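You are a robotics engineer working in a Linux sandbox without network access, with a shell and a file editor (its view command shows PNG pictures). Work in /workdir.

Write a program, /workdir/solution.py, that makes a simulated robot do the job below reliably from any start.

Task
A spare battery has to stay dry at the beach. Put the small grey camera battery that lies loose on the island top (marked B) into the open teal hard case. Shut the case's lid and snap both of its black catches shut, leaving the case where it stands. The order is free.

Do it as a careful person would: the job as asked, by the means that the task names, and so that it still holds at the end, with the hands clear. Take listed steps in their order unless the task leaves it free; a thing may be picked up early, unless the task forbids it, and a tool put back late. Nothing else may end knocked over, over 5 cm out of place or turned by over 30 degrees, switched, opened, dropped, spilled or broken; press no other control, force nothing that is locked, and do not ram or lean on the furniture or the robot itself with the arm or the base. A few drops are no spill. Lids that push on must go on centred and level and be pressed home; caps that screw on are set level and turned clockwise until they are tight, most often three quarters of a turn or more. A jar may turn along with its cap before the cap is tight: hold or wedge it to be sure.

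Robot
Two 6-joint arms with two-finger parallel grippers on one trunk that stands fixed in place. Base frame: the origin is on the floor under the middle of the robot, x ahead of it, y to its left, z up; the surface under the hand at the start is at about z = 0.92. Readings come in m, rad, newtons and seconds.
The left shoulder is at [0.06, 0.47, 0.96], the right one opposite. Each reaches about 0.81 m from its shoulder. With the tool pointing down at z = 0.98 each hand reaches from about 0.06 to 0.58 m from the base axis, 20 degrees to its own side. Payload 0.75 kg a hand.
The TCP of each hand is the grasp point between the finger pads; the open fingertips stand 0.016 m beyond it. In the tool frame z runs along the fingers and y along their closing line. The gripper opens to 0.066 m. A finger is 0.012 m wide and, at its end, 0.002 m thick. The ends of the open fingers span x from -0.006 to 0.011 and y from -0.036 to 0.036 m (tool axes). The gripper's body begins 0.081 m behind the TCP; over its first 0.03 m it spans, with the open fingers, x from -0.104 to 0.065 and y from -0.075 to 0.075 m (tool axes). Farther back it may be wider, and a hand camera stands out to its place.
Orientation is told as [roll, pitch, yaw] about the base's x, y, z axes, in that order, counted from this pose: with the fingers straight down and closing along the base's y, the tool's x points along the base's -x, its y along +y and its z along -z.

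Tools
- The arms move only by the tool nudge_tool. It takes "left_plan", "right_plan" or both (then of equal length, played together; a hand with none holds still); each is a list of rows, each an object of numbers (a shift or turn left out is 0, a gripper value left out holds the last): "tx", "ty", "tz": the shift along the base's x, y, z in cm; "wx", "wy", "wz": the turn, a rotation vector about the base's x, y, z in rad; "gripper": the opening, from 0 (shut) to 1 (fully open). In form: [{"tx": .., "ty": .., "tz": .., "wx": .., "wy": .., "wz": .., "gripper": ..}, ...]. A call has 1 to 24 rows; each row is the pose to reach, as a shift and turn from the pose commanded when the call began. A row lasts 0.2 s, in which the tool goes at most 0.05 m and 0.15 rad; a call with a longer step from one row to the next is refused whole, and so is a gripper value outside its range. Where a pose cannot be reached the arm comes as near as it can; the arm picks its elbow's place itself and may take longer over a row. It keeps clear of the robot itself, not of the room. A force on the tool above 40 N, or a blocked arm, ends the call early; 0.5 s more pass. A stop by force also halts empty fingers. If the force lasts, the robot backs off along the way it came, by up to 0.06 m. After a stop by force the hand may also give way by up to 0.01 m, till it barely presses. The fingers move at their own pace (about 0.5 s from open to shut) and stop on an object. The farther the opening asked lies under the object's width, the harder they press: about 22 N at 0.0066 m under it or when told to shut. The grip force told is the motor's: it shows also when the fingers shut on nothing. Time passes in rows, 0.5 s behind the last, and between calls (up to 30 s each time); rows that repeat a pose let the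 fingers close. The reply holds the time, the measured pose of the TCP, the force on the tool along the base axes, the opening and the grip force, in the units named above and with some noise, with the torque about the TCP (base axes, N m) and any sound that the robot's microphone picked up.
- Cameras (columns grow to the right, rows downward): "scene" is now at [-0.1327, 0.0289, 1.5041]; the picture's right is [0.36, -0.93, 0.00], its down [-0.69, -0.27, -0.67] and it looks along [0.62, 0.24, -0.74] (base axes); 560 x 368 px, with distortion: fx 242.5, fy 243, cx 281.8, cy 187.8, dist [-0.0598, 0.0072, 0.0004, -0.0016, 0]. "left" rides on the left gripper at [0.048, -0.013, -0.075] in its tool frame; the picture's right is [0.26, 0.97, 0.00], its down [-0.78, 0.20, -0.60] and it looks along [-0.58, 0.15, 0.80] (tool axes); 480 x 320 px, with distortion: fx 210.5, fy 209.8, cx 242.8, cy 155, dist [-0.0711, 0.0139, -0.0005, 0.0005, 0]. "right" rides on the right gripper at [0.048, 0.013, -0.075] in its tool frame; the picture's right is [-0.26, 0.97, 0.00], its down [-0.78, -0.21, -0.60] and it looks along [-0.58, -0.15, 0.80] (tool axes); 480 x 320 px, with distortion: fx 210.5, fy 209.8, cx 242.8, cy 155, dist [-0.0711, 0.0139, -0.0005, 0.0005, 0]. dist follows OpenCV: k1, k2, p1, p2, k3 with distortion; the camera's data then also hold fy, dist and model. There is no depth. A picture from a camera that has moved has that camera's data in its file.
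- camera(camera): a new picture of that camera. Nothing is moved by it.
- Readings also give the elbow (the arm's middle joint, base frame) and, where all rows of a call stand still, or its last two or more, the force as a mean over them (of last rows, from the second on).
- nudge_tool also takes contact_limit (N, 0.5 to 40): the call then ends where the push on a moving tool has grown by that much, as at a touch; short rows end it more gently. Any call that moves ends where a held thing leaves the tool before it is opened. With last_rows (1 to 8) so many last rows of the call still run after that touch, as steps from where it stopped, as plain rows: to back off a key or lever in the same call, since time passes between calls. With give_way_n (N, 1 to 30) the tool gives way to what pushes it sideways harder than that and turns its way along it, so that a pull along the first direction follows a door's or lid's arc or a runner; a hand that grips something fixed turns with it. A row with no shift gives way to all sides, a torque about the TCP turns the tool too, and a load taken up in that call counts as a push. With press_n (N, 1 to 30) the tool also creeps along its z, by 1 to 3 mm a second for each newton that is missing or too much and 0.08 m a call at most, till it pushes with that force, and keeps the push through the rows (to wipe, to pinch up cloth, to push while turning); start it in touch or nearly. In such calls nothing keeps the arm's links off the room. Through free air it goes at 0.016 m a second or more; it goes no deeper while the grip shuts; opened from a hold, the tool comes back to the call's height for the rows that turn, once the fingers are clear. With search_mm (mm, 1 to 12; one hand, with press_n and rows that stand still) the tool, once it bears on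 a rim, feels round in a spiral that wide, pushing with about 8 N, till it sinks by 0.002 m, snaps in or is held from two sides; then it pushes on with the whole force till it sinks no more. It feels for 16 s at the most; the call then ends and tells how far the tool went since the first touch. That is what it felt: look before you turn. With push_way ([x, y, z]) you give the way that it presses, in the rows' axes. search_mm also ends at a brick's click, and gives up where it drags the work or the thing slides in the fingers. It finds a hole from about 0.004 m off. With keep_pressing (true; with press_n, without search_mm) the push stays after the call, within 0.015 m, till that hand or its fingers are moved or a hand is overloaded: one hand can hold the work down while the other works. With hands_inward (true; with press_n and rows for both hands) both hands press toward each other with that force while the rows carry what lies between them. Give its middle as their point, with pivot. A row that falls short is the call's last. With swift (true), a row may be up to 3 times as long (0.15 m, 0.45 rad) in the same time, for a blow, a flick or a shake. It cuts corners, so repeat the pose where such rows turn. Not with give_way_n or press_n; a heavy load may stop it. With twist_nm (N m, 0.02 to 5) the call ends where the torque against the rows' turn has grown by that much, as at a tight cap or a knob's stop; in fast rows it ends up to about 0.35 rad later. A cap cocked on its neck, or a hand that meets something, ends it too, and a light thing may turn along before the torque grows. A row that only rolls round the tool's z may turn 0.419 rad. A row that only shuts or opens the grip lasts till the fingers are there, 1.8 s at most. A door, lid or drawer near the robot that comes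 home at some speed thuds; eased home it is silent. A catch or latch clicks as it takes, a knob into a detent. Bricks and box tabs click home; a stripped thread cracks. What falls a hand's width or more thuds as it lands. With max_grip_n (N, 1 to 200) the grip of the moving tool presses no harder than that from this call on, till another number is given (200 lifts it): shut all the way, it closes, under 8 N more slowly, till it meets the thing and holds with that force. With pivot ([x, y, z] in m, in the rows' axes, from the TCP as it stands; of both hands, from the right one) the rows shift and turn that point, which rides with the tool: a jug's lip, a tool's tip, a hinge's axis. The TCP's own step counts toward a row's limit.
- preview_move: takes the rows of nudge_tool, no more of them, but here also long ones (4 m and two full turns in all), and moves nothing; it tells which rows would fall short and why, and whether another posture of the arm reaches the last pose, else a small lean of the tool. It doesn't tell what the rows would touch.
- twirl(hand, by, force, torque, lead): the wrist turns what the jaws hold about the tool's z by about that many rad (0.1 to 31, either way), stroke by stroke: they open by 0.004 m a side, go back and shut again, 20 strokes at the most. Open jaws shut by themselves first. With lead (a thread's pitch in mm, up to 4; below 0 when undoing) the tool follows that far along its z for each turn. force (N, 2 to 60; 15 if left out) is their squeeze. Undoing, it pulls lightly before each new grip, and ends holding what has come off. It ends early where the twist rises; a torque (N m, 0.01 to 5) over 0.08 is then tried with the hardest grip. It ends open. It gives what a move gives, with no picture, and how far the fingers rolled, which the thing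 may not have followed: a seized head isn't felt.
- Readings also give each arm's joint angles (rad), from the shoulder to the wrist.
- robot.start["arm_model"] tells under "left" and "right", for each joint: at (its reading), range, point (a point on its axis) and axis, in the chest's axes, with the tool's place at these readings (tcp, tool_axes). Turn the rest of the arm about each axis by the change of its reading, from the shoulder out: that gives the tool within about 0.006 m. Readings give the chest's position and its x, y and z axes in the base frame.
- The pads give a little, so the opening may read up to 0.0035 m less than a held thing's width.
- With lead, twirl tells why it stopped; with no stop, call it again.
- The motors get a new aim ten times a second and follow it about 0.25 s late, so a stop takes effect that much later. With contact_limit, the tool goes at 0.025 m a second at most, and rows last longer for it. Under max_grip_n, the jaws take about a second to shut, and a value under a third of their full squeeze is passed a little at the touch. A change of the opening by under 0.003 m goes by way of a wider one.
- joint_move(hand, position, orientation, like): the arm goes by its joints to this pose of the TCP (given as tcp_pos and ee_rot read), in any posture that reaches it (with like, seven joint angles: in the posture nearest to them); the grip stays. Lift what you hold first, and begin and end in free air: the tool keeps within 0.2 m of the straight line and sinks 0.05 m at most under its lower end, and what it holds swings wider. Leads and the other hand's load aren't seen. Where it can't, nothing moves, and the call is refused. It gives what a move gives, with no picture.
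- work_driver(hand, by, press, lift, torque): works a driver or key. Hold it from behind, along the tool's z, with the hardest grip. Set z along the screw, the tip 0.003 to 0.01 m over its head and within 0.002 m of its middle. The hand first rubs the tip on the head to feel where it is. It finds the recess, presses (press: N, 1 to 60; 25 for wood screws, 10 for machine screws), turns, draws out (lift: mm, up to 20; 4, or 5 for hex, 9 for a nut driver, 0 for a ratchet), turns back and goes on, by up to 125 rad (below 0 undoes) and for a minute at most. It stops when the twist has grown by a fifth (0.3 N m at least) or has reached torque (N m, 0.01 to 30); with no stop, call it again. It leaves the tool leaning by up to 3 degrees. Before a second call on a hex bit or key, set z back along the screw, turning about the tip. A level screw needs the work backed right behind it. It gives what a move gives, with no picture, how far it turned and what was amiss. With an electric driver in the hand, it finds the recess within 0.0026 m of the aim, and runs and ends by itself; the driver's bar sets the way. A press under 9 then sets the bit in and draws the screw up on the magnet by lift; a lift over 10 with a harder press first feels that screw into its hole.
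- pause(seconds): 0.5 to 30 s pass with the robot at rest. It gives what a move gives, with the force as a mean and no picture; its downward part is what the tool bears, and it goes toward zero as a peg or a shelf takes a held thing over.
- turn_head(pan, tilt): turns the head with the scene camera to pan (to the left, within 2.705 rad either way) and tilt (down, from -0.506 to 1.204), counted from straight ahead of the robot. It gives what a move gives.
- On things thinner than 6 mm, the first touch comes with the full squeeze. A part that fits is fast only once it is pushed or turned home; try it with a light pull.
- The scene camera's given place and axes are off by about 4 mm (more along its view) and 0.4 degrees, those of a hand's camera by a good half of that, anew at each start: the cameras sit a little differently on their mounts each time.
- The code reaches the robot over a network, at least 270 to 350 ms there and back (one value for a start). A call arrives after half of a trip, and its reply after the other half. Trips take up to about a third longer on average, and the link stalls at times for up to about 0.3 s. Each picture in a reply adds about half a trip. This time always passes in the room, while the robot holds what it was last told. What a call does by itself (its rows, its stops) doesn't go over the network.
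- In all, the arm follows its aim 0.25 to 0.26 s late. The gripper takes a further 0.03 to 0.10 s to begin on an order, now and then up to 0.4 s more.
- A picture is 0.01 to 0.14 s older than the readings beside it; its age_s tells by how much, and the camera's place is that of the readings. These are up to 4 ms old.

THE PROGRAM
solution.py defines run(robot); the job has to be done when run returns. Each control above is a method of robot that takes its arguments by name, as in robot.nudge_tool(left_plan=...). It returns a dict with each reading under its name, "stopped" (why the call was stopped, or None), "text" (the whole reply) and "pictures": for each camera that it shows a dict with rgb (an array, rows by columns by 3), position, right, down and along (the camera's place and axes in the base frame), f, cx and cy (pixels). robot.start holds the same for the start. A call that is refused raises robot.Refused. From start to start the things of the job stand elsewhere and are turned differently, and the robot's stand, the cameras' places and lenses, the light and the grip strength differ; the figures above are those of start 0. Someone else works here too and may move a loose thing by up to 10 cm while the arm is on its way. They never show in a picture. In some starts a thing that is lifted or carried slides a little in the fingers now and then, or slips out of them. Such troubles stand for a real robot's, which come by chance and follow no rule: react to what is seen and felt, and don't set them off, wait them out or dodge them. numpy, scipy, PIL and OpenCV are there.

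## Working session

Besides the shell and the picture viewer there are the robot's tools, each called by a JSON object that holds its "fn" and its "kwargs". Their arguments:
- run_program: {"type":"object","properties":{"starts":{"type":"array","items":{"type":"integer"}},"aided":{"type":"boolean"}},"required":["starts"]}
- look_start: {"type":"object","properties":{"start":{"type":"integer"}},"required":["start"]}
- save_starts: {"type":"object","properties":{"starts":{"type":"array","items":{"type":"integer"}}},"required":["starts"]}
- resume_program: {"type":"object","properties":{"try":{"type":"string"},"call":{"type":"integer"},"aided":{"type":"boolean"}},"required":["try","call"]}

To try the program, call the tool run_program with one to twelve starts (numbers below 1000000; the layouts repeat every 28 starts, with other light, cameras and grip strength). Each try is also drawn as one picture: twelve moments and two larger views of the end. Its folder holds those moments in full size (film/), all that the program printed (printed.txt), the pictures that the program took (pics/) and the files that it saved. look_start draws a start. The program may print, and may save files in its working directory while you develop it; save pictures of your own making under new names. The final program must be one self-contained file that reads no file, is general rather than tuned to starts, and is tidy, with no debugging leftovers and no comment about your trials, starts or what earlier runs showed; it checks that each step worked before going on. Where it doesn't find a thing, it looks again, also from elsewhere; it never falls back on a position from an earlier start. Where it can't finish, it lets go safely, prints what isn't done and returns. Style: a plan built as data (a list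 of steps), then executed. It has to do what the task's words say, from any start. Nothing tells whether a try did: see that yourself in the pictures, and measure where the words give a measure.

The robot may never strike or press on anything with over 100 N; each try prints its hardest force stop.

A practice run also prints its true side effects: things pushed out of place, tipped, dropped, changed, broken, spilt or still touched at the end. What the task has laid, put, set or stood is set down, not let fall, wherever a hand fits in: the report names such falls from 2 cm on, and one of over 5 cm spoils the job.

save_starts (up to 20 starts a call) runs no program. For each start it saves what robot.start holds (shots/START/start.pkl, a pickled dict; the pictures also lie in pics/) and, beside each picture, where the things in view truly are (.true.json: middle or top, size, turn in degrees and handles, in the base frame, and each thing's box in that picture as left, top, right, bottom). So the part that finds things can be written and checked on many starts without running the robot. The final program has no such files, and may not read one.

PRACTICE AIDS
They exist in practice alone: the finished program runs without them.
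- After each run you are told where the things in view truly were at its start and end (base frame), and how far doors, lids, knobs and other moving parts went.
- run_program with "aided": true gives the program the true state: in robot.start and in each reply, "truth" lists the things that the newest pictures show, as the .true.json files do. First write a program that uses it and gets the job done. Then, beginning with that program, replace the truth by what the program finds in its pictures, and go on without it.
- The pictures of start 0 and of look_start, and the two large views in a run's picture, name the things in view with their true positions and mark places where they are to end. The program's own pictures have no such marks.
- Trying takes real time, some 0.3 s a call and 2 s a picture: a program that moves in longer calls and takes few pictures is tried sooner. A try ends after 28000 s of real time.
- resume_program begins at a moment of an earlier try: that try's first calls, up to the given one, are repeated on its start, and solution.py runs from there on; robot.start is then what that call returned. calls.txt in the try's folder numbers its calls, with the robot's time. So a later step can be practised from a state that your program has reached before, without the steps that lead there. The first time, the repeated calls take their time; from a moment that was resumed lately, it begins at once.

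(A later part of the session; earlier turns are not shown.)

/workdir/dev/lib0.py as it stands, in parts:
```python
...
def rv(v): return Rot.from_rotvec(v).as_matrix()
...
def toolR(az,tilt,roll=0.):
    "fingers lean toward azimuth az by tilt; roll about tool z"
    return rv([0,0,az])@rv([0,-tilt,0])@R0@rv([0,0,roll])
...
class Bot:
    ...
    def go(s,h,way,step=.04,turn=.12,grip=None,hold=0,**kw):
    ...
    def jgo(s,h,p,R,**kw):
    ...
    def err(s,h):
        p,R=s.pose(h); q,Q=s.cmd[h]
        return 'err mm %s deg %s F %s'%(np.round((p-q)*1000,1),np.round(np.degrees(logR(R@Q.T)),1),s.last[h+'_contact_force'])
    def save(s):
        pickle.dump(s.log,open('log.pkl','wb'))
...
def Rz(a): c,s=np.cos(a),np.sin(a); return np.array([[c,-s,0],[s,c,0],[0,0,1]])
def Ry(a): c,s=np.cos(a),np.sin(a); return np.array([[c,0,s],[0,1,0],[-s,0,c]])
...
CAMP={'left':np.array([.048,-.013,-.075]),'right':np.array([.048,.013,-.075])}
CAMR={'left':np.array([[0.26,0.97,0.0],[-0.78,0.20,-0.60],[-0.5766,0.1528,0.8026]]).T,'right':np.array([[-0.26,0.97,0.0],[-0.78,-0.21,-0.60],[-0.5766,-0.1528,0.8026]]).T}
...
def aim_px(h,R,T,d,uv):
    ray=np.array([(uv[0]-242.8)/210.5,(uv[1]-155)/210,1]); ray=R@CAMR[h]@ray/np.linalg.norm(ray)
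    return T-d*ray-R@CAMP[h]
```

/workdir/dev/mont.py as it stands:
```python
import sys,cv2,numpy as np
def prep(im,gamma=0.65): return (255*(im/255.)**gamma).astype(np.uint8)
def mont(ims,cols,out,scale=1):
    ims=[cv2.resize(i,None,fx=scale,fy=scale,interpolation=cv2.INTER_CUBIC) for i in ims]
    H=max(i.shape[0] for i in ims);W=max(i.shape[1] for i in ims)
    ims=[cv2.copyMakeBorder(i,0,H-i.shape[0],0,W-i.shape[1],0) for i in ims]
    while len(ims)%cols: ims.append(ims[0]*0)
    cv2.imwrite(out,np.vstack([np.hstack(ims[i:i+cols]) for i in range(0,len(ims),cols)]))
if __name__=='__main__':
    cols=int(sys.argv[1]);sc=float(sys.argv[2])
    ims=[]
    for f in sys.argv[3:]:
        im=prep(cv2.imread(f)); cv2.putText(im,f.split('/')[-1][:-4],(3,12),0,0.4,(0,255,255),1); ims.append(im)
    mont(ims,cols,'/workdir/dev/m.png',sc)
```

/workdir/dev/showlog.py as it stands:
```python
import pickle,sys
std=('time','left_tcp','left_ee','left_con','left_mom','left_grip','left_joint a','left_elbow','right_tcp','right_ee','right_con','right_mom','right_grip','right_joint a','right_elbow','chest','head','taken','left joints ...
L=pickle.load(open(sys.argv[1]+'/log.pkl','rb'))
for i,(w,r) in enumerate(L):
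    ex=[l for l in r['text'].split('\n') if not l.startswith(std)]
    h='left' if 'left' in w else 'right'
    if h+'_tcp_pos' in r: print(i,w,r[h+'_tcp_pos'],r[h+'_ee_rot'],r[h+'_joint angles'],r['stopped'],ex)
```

View /workdir/dev/m.png

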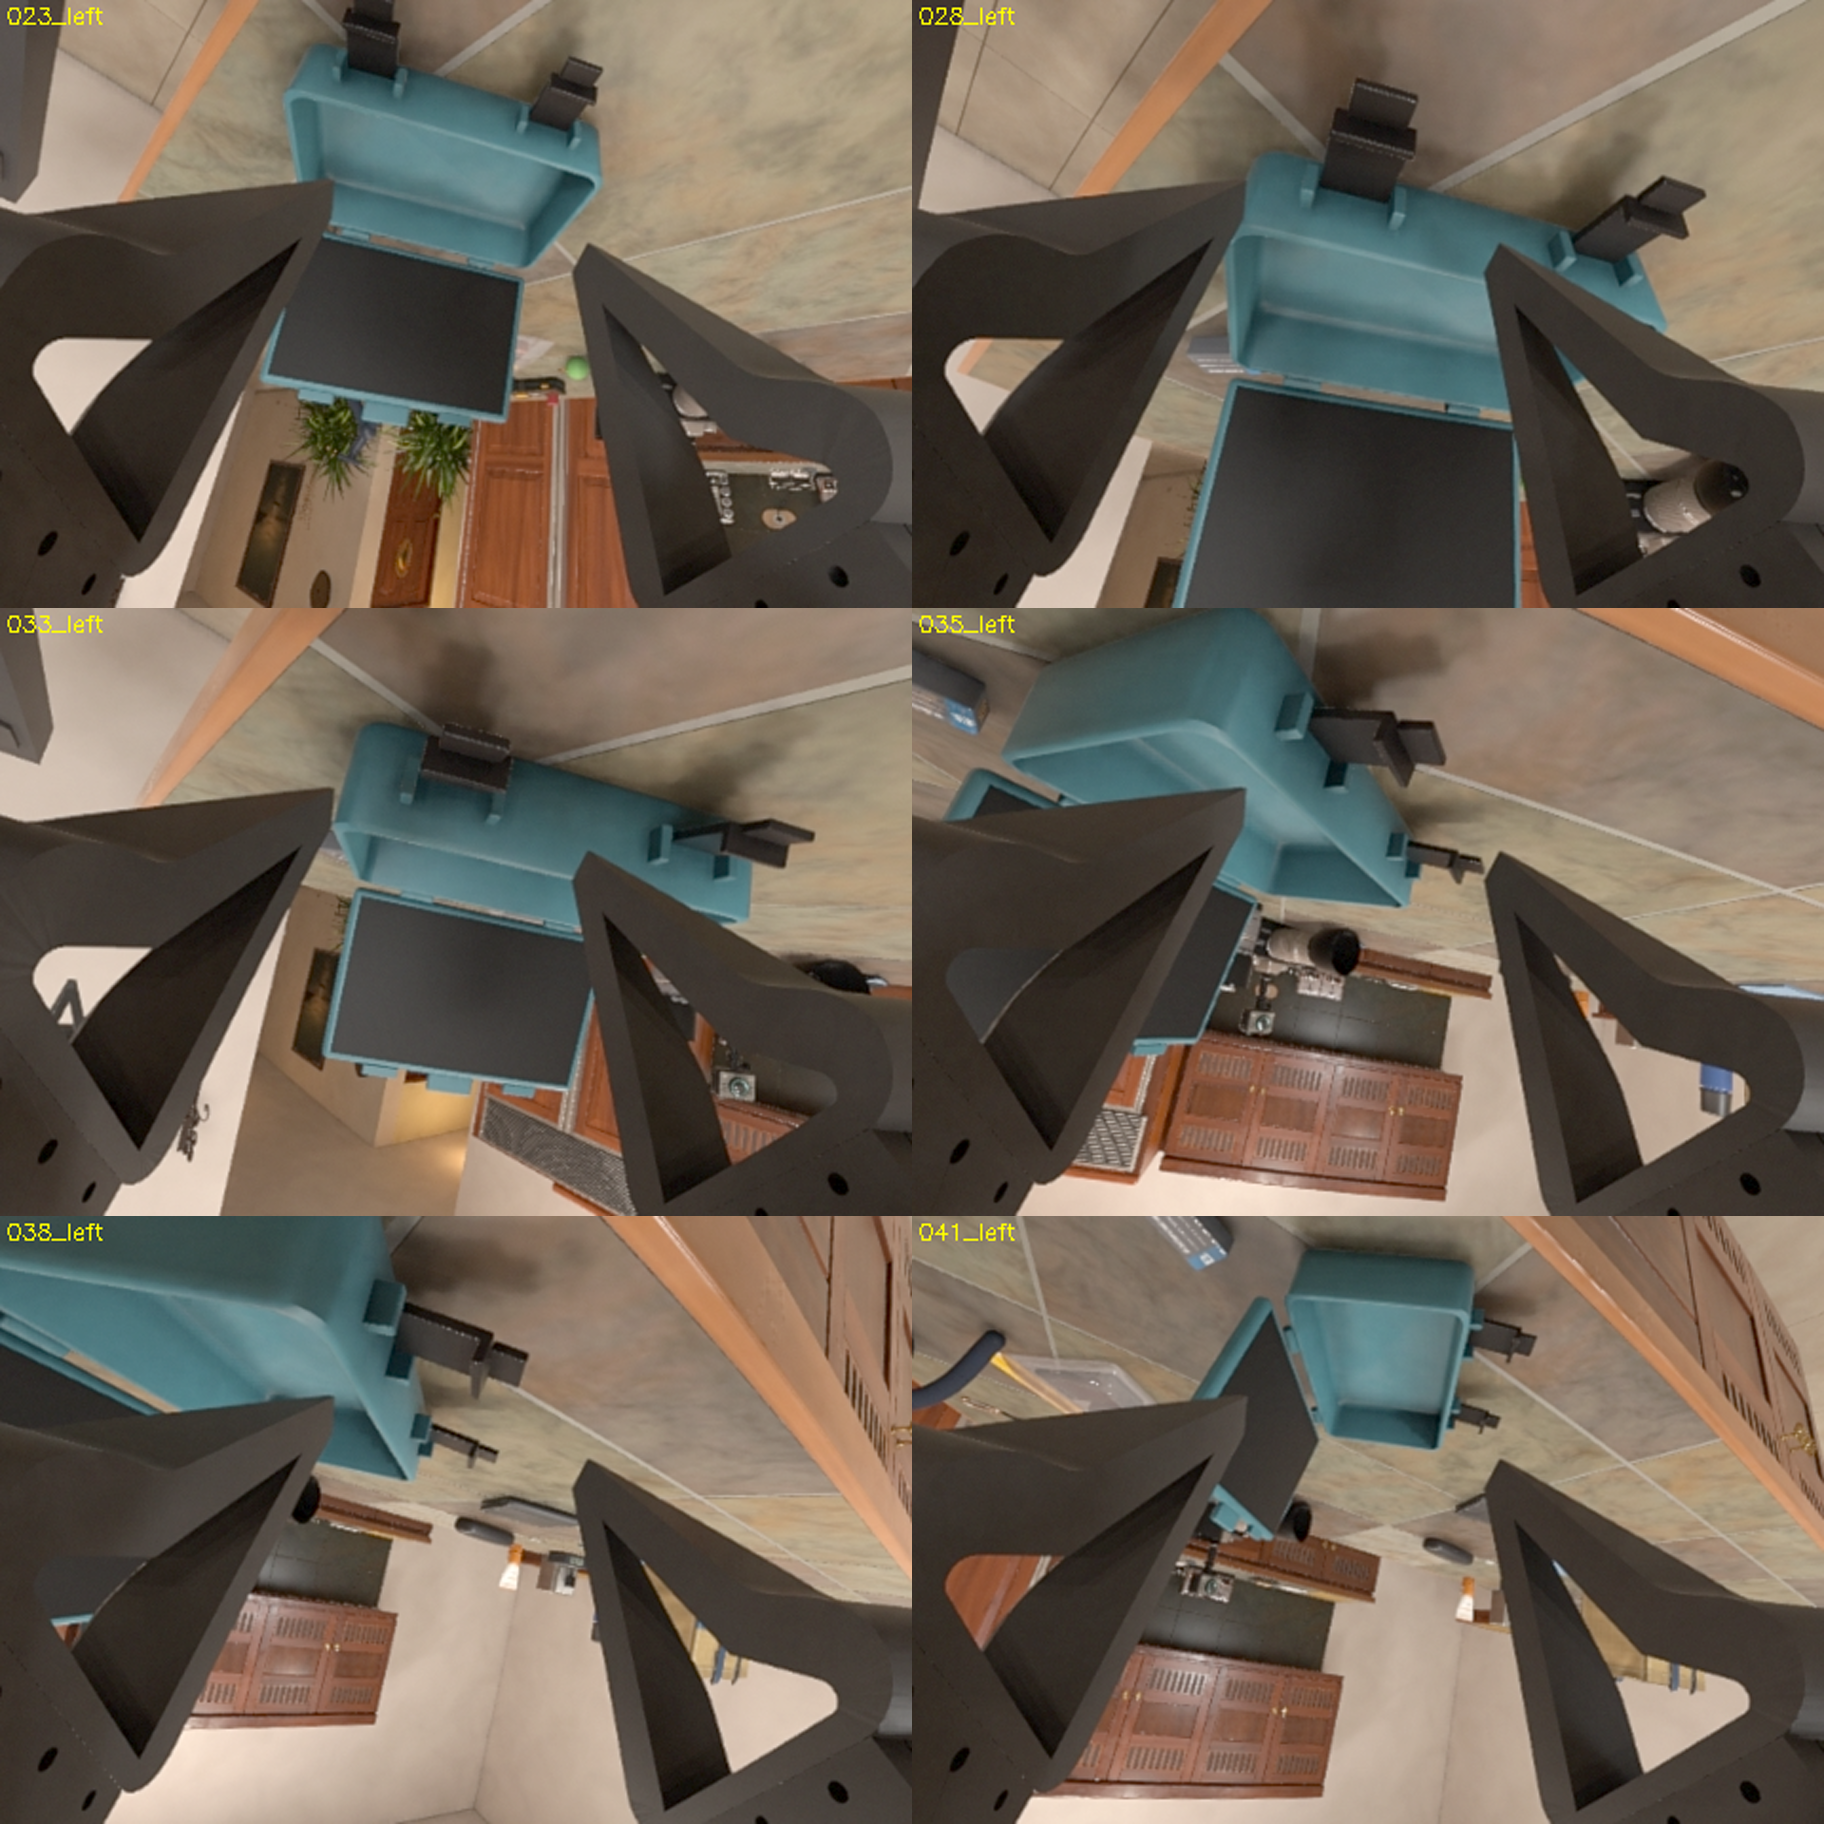

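```bash
cd /workdir
cat > dev/fit0.py <<'E'
exec(open('/workdir/dev/lib0.py').read())
import sys; sys.path.insert(0,'/workdir/dev'); from mont import *
from scipy.spatial import ConvexHull
from scipy.optimize import least_squares
from scipy.ndimage import map_coordinates
DIM=dict(hx=.065,hy=.1,h=.05,r=.011,bb=.004,bt=.001,lu0=.003,lu1=.133,lhy=.1,lt=.015,ln0=0.0,lr=.011,lb=.004,
 fu0=.008,fu1=.128,fy=.095,fn=-.0005,tu=.147,ty=.018,tn0=.004,tn1=.010,su=.139,sy=.013,sn0=.002,sn1=.008,
 gx=.075,gy0=.015,gy1=.019,gz0=.022,gz1=.034,cy=.013,cu0=0.0,cu1=.034,cn0=.001,cn1=.005,hu0=.031,hn=-.006,tbu=.045,tby=.010,tbn0=.003,tbn1=.007)
HINGE=np.array([-.068,0,.05]); PIV=[np.array([.0705,-.055,.028]),np.array([.0705,.055,.028])]
def ring(x0,x1,y0,y1,z,r,inset=0,n=4):
    if r==0: return np.array([[x1,y1,z],[x0,y1,z],[x0,y0,z],[x1,y0,z]])
    o=[]
    for k,(cx,cy) in enumerate([(x1-r,y1-r),(x0+r,y1-r),(x0+r,y0+r),(x1-r,y0+r)]):
        for a in np.linspace(0,np.pi/2,n)+k*np.pi/2: o.append([cx+(r-inset)*np.cos(a),cy+(r-inset)*np.sin(a),z])
    return np.array(o)
def box(x0,x1,y0,y1,z0,z1): return [ring(x0,x1,y0,y1,z0,0),ring(x0,x1,y0,y1,z1,0)]
def parts(D):
    g=type('D',(),D); P=[]
    P.append((0,1,[ring(-g.hx,g.hx,-g.hy,g.hy,z,g.r,i) for z,i in [(0,g.bb),(g.bb,0),(g.h-g.bt,0),(g.h,g.bt)]]))
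    P.append((1,1,[ring(g.lu0,g.lu1,-g.lhy,g.lhy,z,g.lr,i) for z,i in [(g.ln0,0),(g.lt-g.lb,0),(g.lt,g.lb)]]))
    P.append((1,2,box(g.fu0,g.fu1,-g.fy,g.fy,g.fn,0.003)))
    P.append((1,1,box(.13,g.tu,-g.ty,g.ty,g.tn0,g.tn1)))
    for k,y in enumerate((-.055,.055)):
        P.append((1,1,box(.13,g.su,y-g.sy,y+g.sy,g.sn0,g.sn1)))
        P.append((0,1,box(.06,g.gx,y+g.gy0,y+g.gy1,g.gz0,g.gz1)))
        P.append((0,1,box(.06,g.gx,y-g.gy1,y-g.gy0,g.gz0,g.gz1)))
        P.append((2+k,2,box(g.cn0,g.cn1,-g.cy,g.cy,g.cu0,g.cu1)))
        P.append((2+k,2,box(g.hn,g.cn1,-g.cy,g.cy,g.hu0,g.cu1)))
        P.append((2+k,2,box(g.tbn0,g.tbn1,-g.tby,g.tby,g.cu1,g.tbu)))
    return P
def links(ang): return [(np.eye(3),np.zeros(3)),(Ry(-ang[0]),HINGE),(Ry(ang[1]),PIV[0]),(Ry(ang[2]),PIV[1])]
def verts(D,ang):
    Ls=links(ang); return np.vstack([np.vstack(r)@Ls[l][0].T+Ls[l][1] for l,c,r in parts(D)])
def topo(D,step=.003):
    E=[];o=0
    for l,c,r in parts(D):
        n=len(r[0])
        for k in range(len(r)):
            for i in range(n):
                E.append((o+k*n+i,o+k*n+(i+1)%n,c))
                if k: E.append((o+k*n+i,o+(k-1)*n+i,c))
        o+=n*len(r)
    V=verts(D,[0,0,0]); S=[]
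    for a,b,c in E:
        m=max(1,int(np.linalg.norm(V[a]-V[b])/step))
        S+=[(a,b,(j+.5)/m,c) for j in range(m)]
    S=np.array(S); return S[:,0].astype(int),S[:,1].astype(int),S[:,2:3],S[:,3].astype(int)
def hulls(D,ang):
    Ls=links(ang); return [(c,np.unique(ConvexHull(np.vstack(r)@Ls[l][0].T+Ls[l][1]).equations.round(7),axis=0)) for l,c,r in parts(D)]
def cast(H,o,d):
    best=np.full(len(d),np.inf); lab=np.zeros(len(d),int)
    for c,e in H:
        den=d@e[:,:3].T; t=-(e[:,:3]@o+e[:,3])/np.where(np.abs(den)<1e-12,1e-12,den)
        t0=np.where(den<0,t,0).max(1); t1=np.where(den>=0,t,np.inf).min(1)
        hit=(t0<t1)&(t0<best); best[hit]=t0[hit]; lab[hit]=c
    return lab,best
def projc(P,x):
    u=x[:,0]/x[:,2];v=x[:,1]/x[:,2];r=u*u+v*v;k1,k2,p1,p2,_=P['dist'];g=1+k1*r+k2*r*r
    return np.c_[P['f']*(u*g+2*p1*u*v+p2*(r+2*u*u))+P['cx'],P['fy']*(v*g+p1*(r+2*v*v)+2*p2*u*v)+P['cy']]
def fingers(w,m=.002):
    H=[]
    for s in (1,-1):
        V=[[x,s*(w/2+y),z] for z,xs,ys in [(.016+m,(-.006-m,.008+m),(-m,.002+m)),(-.06,(-.029-m,.032+m),(-m,.034+m)),(-.07,(-.029,.032),(-m,.034))] for x in xs for y in ys]
        H.append((3,np.unique(ConvexHull(V).equations.round(7),axis=0)))
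    return H
def teal(rgb):
    f=rgb.astype(np.float32); return np.minimum(f[...,1],f[...,2])-f[...,0]
class View:
    def __init__(s,P,cam,rep,case,ang):
        s.P=P;s.cam=cam;s.ang=np.radians(ang);s.rep=rep
        F=Rz(np.radians(case['yaw']-90)); s.F=F; s.O=np.array(case['centre'])-F@[.005,0,.025]
        C=np.array([P['right'],P['down'],P['along']]).T; u,_,v=np.linalg.svd(C); C=u@v
        s.C0=F.T@C; s.o0=F.T@(P['position']-s.O); s.x=np.zeros(6)
        s.T=teal(P['rgb']); s.G=P['rgb'].astype(np.float32).mean(2)
        if cam!='scene': s.fh=fingers(rep[cam+'_grip_width'])
    def pose(s,x=None):
        x=s.x if x is None else x
        return rv(x[3:])@s.C0,s.o0+x[:3]
    def uv(s,X,x=None):
        C,o=s.pose(x); return projc(s.P,(X-o)@C)
    def contour(s,D,TP):
        a,b,t,c=TP; V=verts(D,s.ang); X=V[a]*(1-t)+V[b]*t; C,o=s.pose(); H=hulls(D,s.ang)
        d=X-o; L=np.linalg.norm(d,axis=1); d/=L[:,None]; n=np.cross(d,V[b]-V[a]); n/=np.linalg.norm(n,axis=1)[:,None]
        e=0.00004/L[:,None]
        l1,t1=cast(H,o,d+e*n); l2,t2=cast(H,o,d-e*n)
        ok=(l1!=l2)&(np.abs(np.minimum(t1,t2)-L)<.0015)&((d@C)[:,2]>.45)
        l3,_=cast(H,o,d+n*1.5/s.P['f']); l4,_=cast(H,o,d-n*1.5/s.P['f']); ok&=(l3==l1)&(l4==l2)
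        if s.cam!='scene': ok&=cast(s.fh,CAMP[s.cam],d@C@CAMR[s.cam].T)[0]==0
        uv=s.uv(X); N=s.uv(X+n*1e-4)-uv; tg=s.uv(X+(V[b]-V[a])*1e-2)-uv; tg/=np.linalg.norm(tg,axis=1)[:,None]+1e-12
        N=np.c_[-tg[:,1],tg[:,0]]*np.sign(-tg[:,1]*N[:,0]+tg[:,0]*N[:,1])[:,None]
        h,w=s.T.shape; ok&=(uv[:,0]>3)&(uv[:,0]<w-4)&(uv[:,1]>3)&(uv[:,1]<h-4)
        kind=np.where((l1==1)|(l2==1),1,2); sg=np.where(kind==1,np.where(l1==1,-1,1),np.where(l1==2,-1,1))
        i=np.flatnonzero(ok); return i,uv[i],N[i]*sg[i,None],kind[i]
    def match(s,D,TP,rng,black=True):
        i,uv,N,kind=s.contour(D,TP); ts=np.arange(-rng-1,rng+1.01,.5)
        Q=uv[:,None]+ts[None,:,None]*N[:,None]
        pt=map_coordinates(s.T,[Q[...,1],Q[...,0]],order=1,mode='nearest'); pg=-map_coordinates(s.G,[Q[...,1],Q[...,0]],order=1,mode='nearest')
        pr=np.where(kind[:,None]==1,pt,pg); g=pr[:,:-4]-pr[:,4:]; k=g.argmax(1); r=np.arange(len(k))
        ok=(k>0)&(k<g.shape[1]-1)&(g[r,k]>6)&((kind==1)|black); k=np.clip(k,1,g.shape[1]-2)
        off=ts[k+2]+.5*.5*(g[r,k-1]-g[r,k+1])/np.minimum(g[r,k-1]-2*g[r,k]+g[r,k+1],-1e-6)
        s.M=(i[ok],(uv+off[:,None]*N)[ok],N[ok])
    def res(s,V,TP,x):
        a,b,t,c=TP; i,q,N=s.M; X=V[a[i]]*(1-t[i])+V[b[i]]*t[i]
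        return ((s.uv(X,x)-q)*N).sum(1)
    def fit(s,D,TP,rngs=(25,20,15,10,7,5,3,3)):
        V=verts(D,s.ang)
        for rng in rngs:
            s.match(D,TP,rng,rng<6)
            s.x=least_squares(lambda x:np.r_[s.res(V,TP,x),x[:3]/.01*(rng/3),x[3:]/.05*(rng/3)],s.x,loss='soft_l1',f_scale=max(.4,rng/8),x_scale=.01).x
        r=s.res(V,TP,s.x); return len(r),np.median(np.abs(r))
    def draw(s,D,TP,sc=3):
        im=cv2.resize(prep(s.P['rgb'][:,:,::-1]),None,fx=sc,fy=sc,interpolation=cv2.INTER_CUBIC)
        i,uv,N,kind=s.contour(D,TP)
        for p,k in zip(uv,kind): cv2.circle(im,tuple(np.round((p+.5)*sc-.5).astype(int).tolist()),1,(0,0,255) if k==1 else (0,255,255),-1)
        lo=np.maximum((uv.min(0)-12)*sc,0).astype(int);hi=((uv.max(0)+12)*sc).astype(int)
        return im[lo[1]:hi[1],lo[0]:hi[0]]
def load(run):
    L=pickle.load(open(run+'/log.pkl','rb')); out=[]; T={}
    for w,r in L:
        if 'left_tcp_pos' in r: last=r
        for t in r.get('truth') or []: T[t['name']]=t
        for cam,P in r['pictures'].items():
            if 'hard case' in T: out.append(View(P,cam,last,T['hard case'],[T[k]['now'] if k in T else 80 for k in ('hard case lid','left case catch','right case catch')]))
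    return out
E
cat > /tmp/t.py <<'E'
exec(open('dev/fit0.py').read())
Vs=[v for v in load('runs/006_start22') if v.cam!='scene']; Vs=Vs[3:]
TP=topo(DIM); ims=[]
for k,v in enumerate(Vs):
    print(k,v.cam,v.fit(DIM,TP),v.x[:3]*1000,np.degrees(v.x[3:]))
    ims.append(cv2.resize(v.draw(DIM,TP,2),(480,400)))
mont(ims[:12],4,'dev/m.png')
pickle.dump([v.x for v in Vs],open('dev/x22.pkl','wb'))
E
time python3 /tmp/t.py
```

```text
0 left (478, np.float64(0.5717858361698313)) [ 1.8794  5.6258 -1.4161] [-1.5185  1.0207  2.1284]
1 left (562, np.float64(0.5420373678263198)) [0.7529 5.9354 2.4694] [-1.4094 -0.1212  1.7844]
2 left (540, np.float64(0.514522468099301)) [4.5748 7.1669 0.391 ] [-1.0722 -0.83    1.8127]
3 left (382, np.float64(0.370551830365744)) [-1.3724  4.776   2.2921] [-1.3136 -0.1043  0.6602]
4 left (258, np.float64(0.5356259717047777)) [ 1.8936  4.4425 -4.8365] [-1.4981  1.8813  0.4286]
5 left (495, np.float64(0.578406385063921)) [6.0136 4.5375 4.7658] [-1.2264 -0.507   0.7634]
6 left (317, np.float64(0.5655954796551643)) [-4.0201 11.9981  2.8631] [-0.223   1.2289  0.3532]
7 left (76, np.float64(0.8780388284141696)) [-15.0505 -27.8047  22.3981] [ 3.9368 -6.2802 -1.104 ]
8 left (441, np.float64(0.42561387439821324)) [-2.7201  9.2273 -4.5199] [-1.3556  1.9016  0.5788]
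9 left (223, np.float64(0.20150977652719487)) [4.0734 3.7792 2.5032] [-0.8482  0.6182  1.4844]
10 right (295, np.float64(0.17465908367725302)) [ 4.5558  0.4804 -2.1439] [-0.7443 -1.0244 -1.0902]
11 right (135, np.float64(0.24752901570246882)) [ 1.2918  2.7877 -3.577 ] [-0.3329 -0.9451 -0.7134]
12 right (72, np.float64(0.09292262887648808)) [-0.8146 -0.5442 -0.0152] [ 0.0764 -0.7216 -0.3683]
real	0m4.206s
user	0m4.223s
sys	0m0.127s
```

View /workdir/dev/m.png

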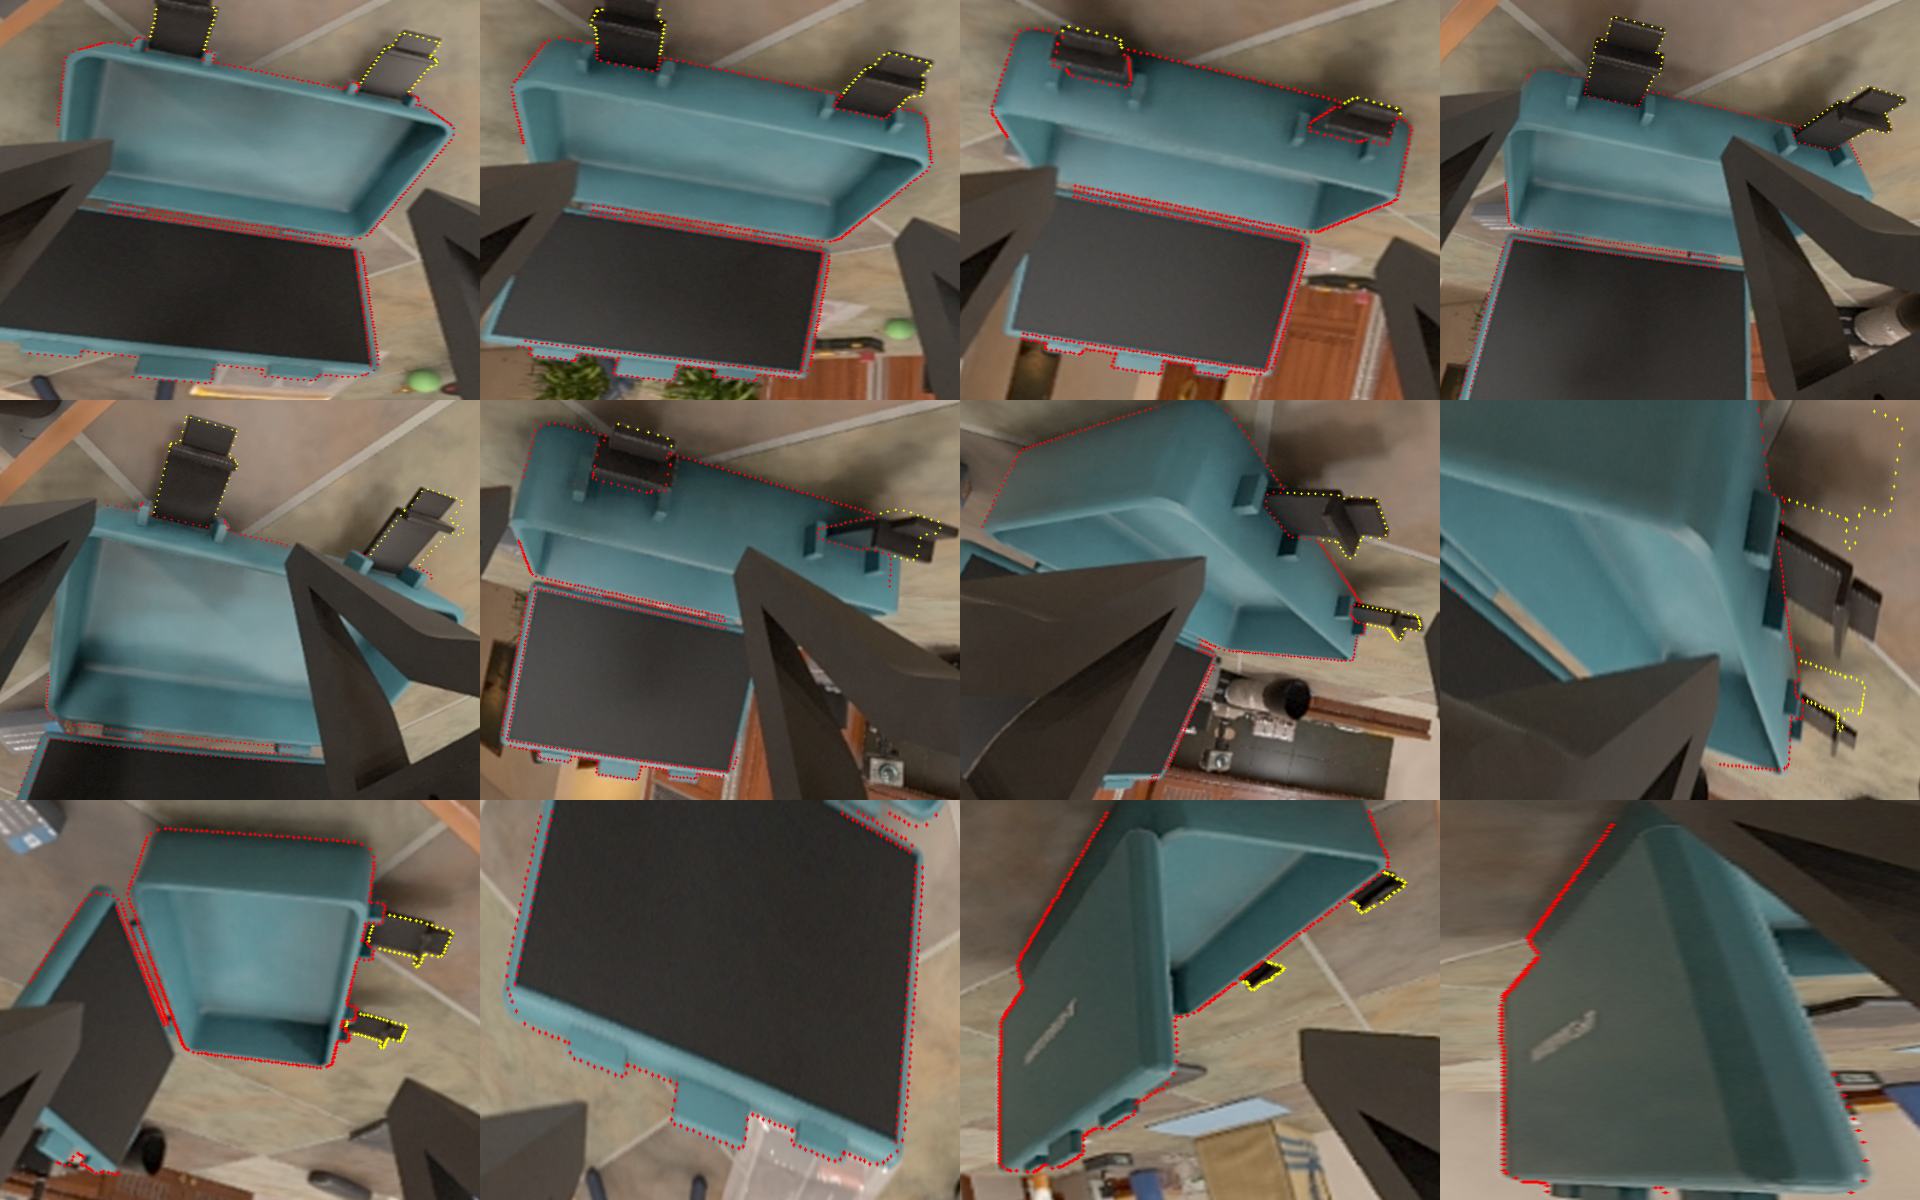

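```bash
cd /workdir; cat > /tmp/t.py <<'E'
exec(open('dev/fit0.py').read())
Vs=[v for v in load('runs/006_start22') if v.cam!='scene'][3:15]
for v,x in zip(Vs,pickle.load(open('dev/x22.pkl','rb'))): v.x=x
Vs[7].x=Vs[6].x.copy()
D=dict(DIM); TP=topo(D,.002); Vs[7].fit(D,TP,(7,5,4,3))
keys=[k for k in D if k not in('gz0','gz1')]
for it in range(8):
    for v in Vs: v.match(D,TP,3 if it<4 else 2)
    def f(z):
        d=dict(D); d.update(zip(keys,z[:len(keys)])); r=[(z[:len(keys)]-[DIM[k] for k in keys])/np.array([.0001 if k in('hy',) else .001 for k in keys])]
        cache={}
        for j,v in enumerate(Vs):
            key=tuple(v.ang)
            if key not in cache: cache[key]=verts(d,v.ang)
            r.append(v.res(cache[key],TP,z[len(keys)+6*j:][:6]))
        return np.concatenate(r)
    z=least_squares(f,np.r_[[D[k] for k in keys],np.concatenate([v.x for v in Vs])],loss='soft_l1',f_scale=.4,x_scale=.001,max_nfev=6).x
    D.update(zip(keys,z[:len(keys)]))
    for j,v in enumerate(Vs): v.x=z[len(keys)+6*j:][:6]
    print(np.median(np.abs(f(z))))
print({k:round(float(v)*1000,1) for k,v in D.items()})
for v in Vs: print(v.x[:3]*1000,np.degrees(v.x[3:]))
pickle.dump((D,[v.x for v in Vs]),open('dev/D22.pkl','wb'))
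mont([cv2.resize(Vs[k].draw(D,TP,4),(800,600)) for k in (1,4,6,7)],2,'dev/m.png')
E
time python3 /tmp/t.py
```

```text
0.2855374626519743
0.2013420234003949
0.17564018505039283
0.1758238407971357
0.17014625170605602
0.1689379382836208
0.16913886511564188
0.16999337138722642
{'hx': 64.6, 'hy': 99.6, 'h': 48.0, 'r': 11.7, 'bb': 3.3, 'bt': -0.2, 'lu0': 2.9, 'lu1': 131.8, 'lhy': 99.6, 'lt': 14.8, 'ln0': 3.3, 'lr': 4.8, 'lb': 2.3, 'fu0': 8.4, 'fu1': 125.3, 'fy': 93.8, 'fn': 2.5, 'tu': 147.0, 'ty': 17.8, 'tn0': 6.0, 'tn1': 10.7, 'su': 139.3, 'sy': 12.8, 'sn0': 2.0, 'sn1': 7.7, 'gx': 74.8, 'gy0': 15.0, 'gy1': 19.9, 'gz0': 22.0, 'gz1': 34.0, 'cy': 13.7, 'cu0': -3.6, 'cu1': 33.4, 'cn0': 4.0, 'cn1': 7.3, 'hu0': 30.2, 'hn': -3.5, 'tbu': 46.0, 'tby': 9.7, 'tbn0': 4.4, 'tbn1': 7.4}
[ 1.3753  5.9375 -1.8273] [-1.6336  1.0889  1.7527]
[ 0.8195  5.4137 -1.0209] [-1.4501  0.3527  1.5622]
[ 2.9016  5.4876 -2.1696] [-0.9951 -0.6399  1.4886]
[-0.1484  4.7819 -1.2806] [-1.2341  0.8753  0.9239]
[-0.4862  5.3469 -1.2446] [-1.6561  0.986   0.9419]
[ 1.081   4.6319 -1.3202] [-0.9618  0.3436  0.7949]
[-2.4286  9.1206  0.715 ] [-0.0441  1.6014 -0.4122]
[-5.8328  6.8908 -2.6587] [-0.783   1.1192 -0.2293]
[-4.9639  8.1094  1.3295] [-0.4679  1.8235  0.9155]
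[ 0.0594  4.0743 -0.7706] [-0.8581  0.7057  1.5961]
[ 1.0295 -4.572  -1.1506] [-0.3271 -1.0356 -0.4045]
[-0.4203 -2.803  -4.8927] [-0.3462 -1.0743 -0.2862]
real	0m16.829s
user	0m27.948s
sys	0m0.182s
```

View /workdir/dev/m.png

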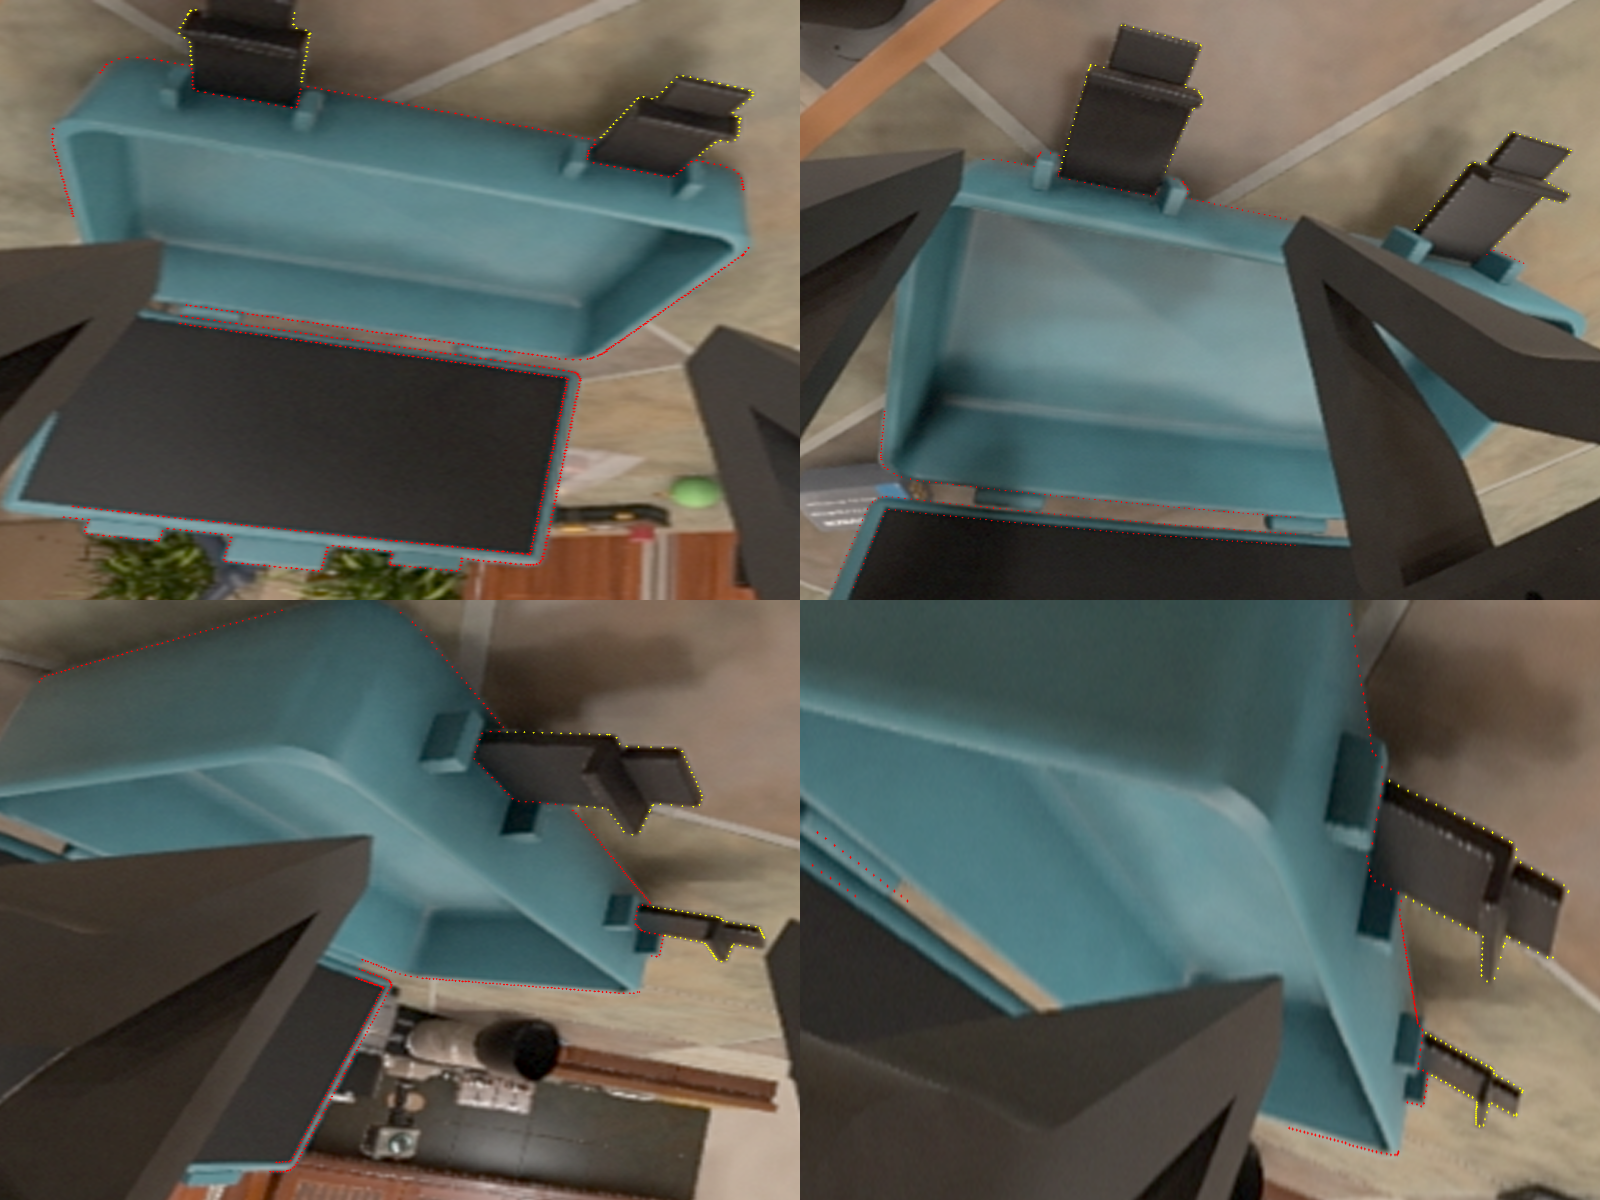

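```bash
cd /workdir
cat >> dev/lib0.py <<'E'
def state(b):
    T=b.truth; g=lambda k:T[k]['now'] if k in T else None
    return 'lid %s catches %s %s case %s %s'%(g('hard case lid'),g('left case catch'),g('right case catch'),T['hard case']['centre'],T['hard case']['yaw'])
STD=('time','left_tcp','left_ee','left_con','left_mom','left_grip','left_joint a','left_elbow','right_tcp','right_ee','right_con','right_mom','right_grip','right_joint a','right_elbow','chest','head','taken','left joints allow','right joints allow','left_mean','right_mean')
def extra(r): return [l for l in r['text'].split('\n') if not l.startswith(STD)]
E
cat > dev/e3.py <<'E'
def run(robot):
    b=Bot(robot)
    try:
        F=Rz(np.radians(126)); C=np.array([0.457,0.146,0.92])-F@[.005,0,0]; h='left'; a=np.radians(-50)
        def tip(X,R): return C+F@(np.array(X)-[0,.003,-.001])-R[:,2]*.016,R
        def lid(th,tilt): return tip(np.array([-.068,0,.05])+Ry(-np.radians(th))@[.11,0,.016],toolR(a,tilt))
        p,R=lid(118,.75)
        b.jgo(h,np.array([.33,.27,1.22]),toolR(a,.5),grip=0)
        b.jgo(h,p+[0,0,.06],R); b.go(h,[(p,R)])
        for th in [105,90,75,60,45,30,20,10,5,2,0,-2,-4,-6]:
            p,R=lid(th,.25+.5*max(th,0)/118)
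            r=b.go(h,[(p,R)],step=.012); b.cam('scene'); print(th,b.err(h),state(b),extra(r))
        b.go(h,[(p+[0,0,.06],R)]); b.cam('scene'); print(state(b))
        for R,T,d in [(toolR(a,0.3),[0.03,0,.04],.25),(toolR(a,0.7),[0.07,0,.04],.2)]:
            b.jgo(h,aim_px(h,R,C+F@T,d,(240,80)),R,grip=1); b.cam(h)
    finally: b.save()
E
cat dev/lib0.py dev/e3.py > solution.py
```

```text
(no output)
```

{"fn": "run_program", "kwargs": {"starts": [22], "aided": true}}

```text
start 22: the program ran to its end; ended at 40 s after 37 calls; force stops 1, the hardest at 40 N; side effects: none; picture: runs/007_start22/film.png
truly, at the start (base frame, m): camera battery middle [0.448, -0.04, 0.929], turned -120.0 degrees; hard case middle [0.457, 0.146, 0.945], turned -144.0 degrees; hard case lid middle [0.511, 0.071, 1.037], turned to 100.4 degrees (shut 0.0, open 120.0); left case catch middle [0.451, 0.249, 0.948], turned to 80.0 degrees (shut 0.0, open 80.0); right case catch middle [0.361, 0.185, 0.948], turned to 80.0 degrees (shut 0.0, open 80.0)
truly, at the end (base frame, m): camera battery middle [0.448, -0.04, 0.929], turned -120.0 degrees; hard case middle [0.457, 0.146, 0.945], turned -144.0 degrees; hard case lid middle [0.459, 0.143, 0.977], turned to -0.0 degrees (shut 0.0, open 120.0); left case catch middle [0.45, 0.25, 0.948], turned to 80.0 degrees (shut 0.0, open 80.0); right case catch middle [0.361, 0.186, 0.948], turned to 80.0 degrees (shut 0.0, open 80.0); island top drawer middle [0.526, 0.147, 0.719], slid to 0.0 (shut 0.0, open 0.38); wallet middle [0.65, 0.504, 0.929], turned -76.0 degrees
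truly, parts that move: hard case lid turns from 0 (shut) to 120 (open) degrees: 100.4 at the start, -0 to 100.4 on the way, -0 at the end; left case catch turns from 0 (shut) to 80 (open) degrees: 80 at the start, 80 to 80 on the way, 80 at the end; right case catch turns from 0 (shut) to 80 (open) degrees: 80 at the start, 80 to 80 on the way, 80 at the end; tripod leg turns from -60 (shut) to 60 (open) degrees: 0 at the start, 0 to 0 on the way, 0 at the end; tripod leg turns from -60 (shut) to 60 (open) degrees: -0 at the start, -0 to -0 on the way, -0 at the end; island top drawer slides from 0 (shut) to 380 (open) mm: 0 at the start, 0 to 0 on the way, 0 at the end; tripod leg turns from -60 (shut) to 60 (open) degrees: -0 at the start, -0 to -0 on the way, -0 at the end; short lens zoom ring turns from 0 (shut) to 80 (open) degrees: 0 at the start, 0 to 0 on the way, 0 at the end
gs are from after the stop); the commanded pose is now the measured one []
105 err mm [ 0.7  0.5 30.3] deg [-2.  -3.1 -0.4] F [5.7, -3.5, 14.0] lid 92.3 catches 80.0 80.0 case [0.457, 0.146, 0.945] -144.0 ['stops so far: 1, the hardest at 40 N']
90 err mm [ 1.2 -3.2  1.8] deg [-0.1 -0.3 -0.2] F [17.4, -14.7, 12.8] lid 75.0 catches 80.0 80.0 case [0.457, 0.146, 0.945] -144.0 ['stops so far: 1, the hardest at 40 N']
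75 err mm [  1.1  -2.7 -10.7] deg [0.7 1.1 0.1] F [3.0, -3.3, -4.0] lid 63.8 catches 80.0 80.0 case [0.457, 0.146, 0.945] -144.0 ['stops so far: 1, the hardest at 40 N']
60 err mm [ 2.6 -3.8 -7. ] deg [0.3 0.9 0.1] F [18.3, -14.7, 7.1] lid -0.0 catches 80.0 80.0 case [0.457, 0.146, 0.945] -144.0 ['stops so far: 1, the hardest at 40 N']
45 err mm [ 2.5 -2.4 -5.2] deg [0.3 0.8 0.2] F [18.1, -14.3, 6.9] lid -0.0 catches 80.0 80.0 case [0.457, 0.146, 0.945] -144.0 ['stops so far: 1, the hardest at 40 N']
30 err mm [ 1.2 -1.2 -4.3] deg [0.2 1.  0.2] F [17.3, -13.9, 6.2] lid -0.0 catches 80.0 80.0 case [0.457, 0.146, 0.945] -144.0 ['stops so far: 1, the hardest at 40 N']
20 err mm [ 1.  -0.5 -3.1] deg [0.5 0.9 0.3] F [17.5, -13.0, 4.9] lid -0.0 catches 80.0 80.0 case [0.457, 0.146, 0.945] -144.0 ['stops so far: 1, the hardest at 40 N']
10 err mm [-1.2  0.7 -0.6] deg [0.4 0.7 0.4] F [7.2, -6.7, -0.3] lid -0.0 catches 80.0 80.0 case [0.457, 0.146, 0.945] -144.0 ['stops so far: 1, the hardest at 40 N']
5 err mm [-1.   0.8  5.8] deg [-0.1  0.2  0.2] F [10.5, -8.5, 5.6] lid -0.0 catches 80.0 80.0 case [0.457, 0.146, 0.945] -144.0 ['stops so far: 1, the hardest at 40 N']
2 err mm [-1.3  0.9  8.6] deg [-0.4 -0.1  0.3] F [5.4, -4.6, 2.8] lid -0.0 catches 80.0 80.0 case [0.457, 0.146, 0.945] -144.0 ['stops so far: 1, the hardest at 40 N']
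0 err mm [-1.2  2.  10.8] deg [-0.4 -0.4  0.3] F [-0.3, 0.4, 1.4] lid -0.0 catches 80.0 80.0 case [0.457, 0.146, 0.945] -144.0 ['stops so far: 1, the hardest at 40 N']
-2 err mm [-1.7  2.1 11.8] deg [-0.3 -0.3  0.3] F [6.2, -3.8, 6.9] lid -0.0 catches 80.0 80.0 case [0.457, 0.146, 0.945] -144.0 ['stops so far: 1, the hardest at 40 N']
-4 err mm [-1.1  1.9 12.8] deg [-0.4 -0.3  0.3] F [4.4, -2.9, 6.7] lid -0.0 catches 80.0 80.0 case [0.457, 0.146, 0.945] -144.0 ['stops so far: 1, the hardest at 40 N']
-6 err mm [-1.5  1.8 13.3] deg [-0.4 -0.5  0.3] F [4.4, -3.9, 7.1] lid -0.0 catches 80.0 80.0 case [0.457, 0.146, 0.945] -144.0 ['stops so far: 1, the hardest at 40 N']
lid -0.0 catches 80.0 80.0 case [0.457, 0.146, 0.945] -144.0
```

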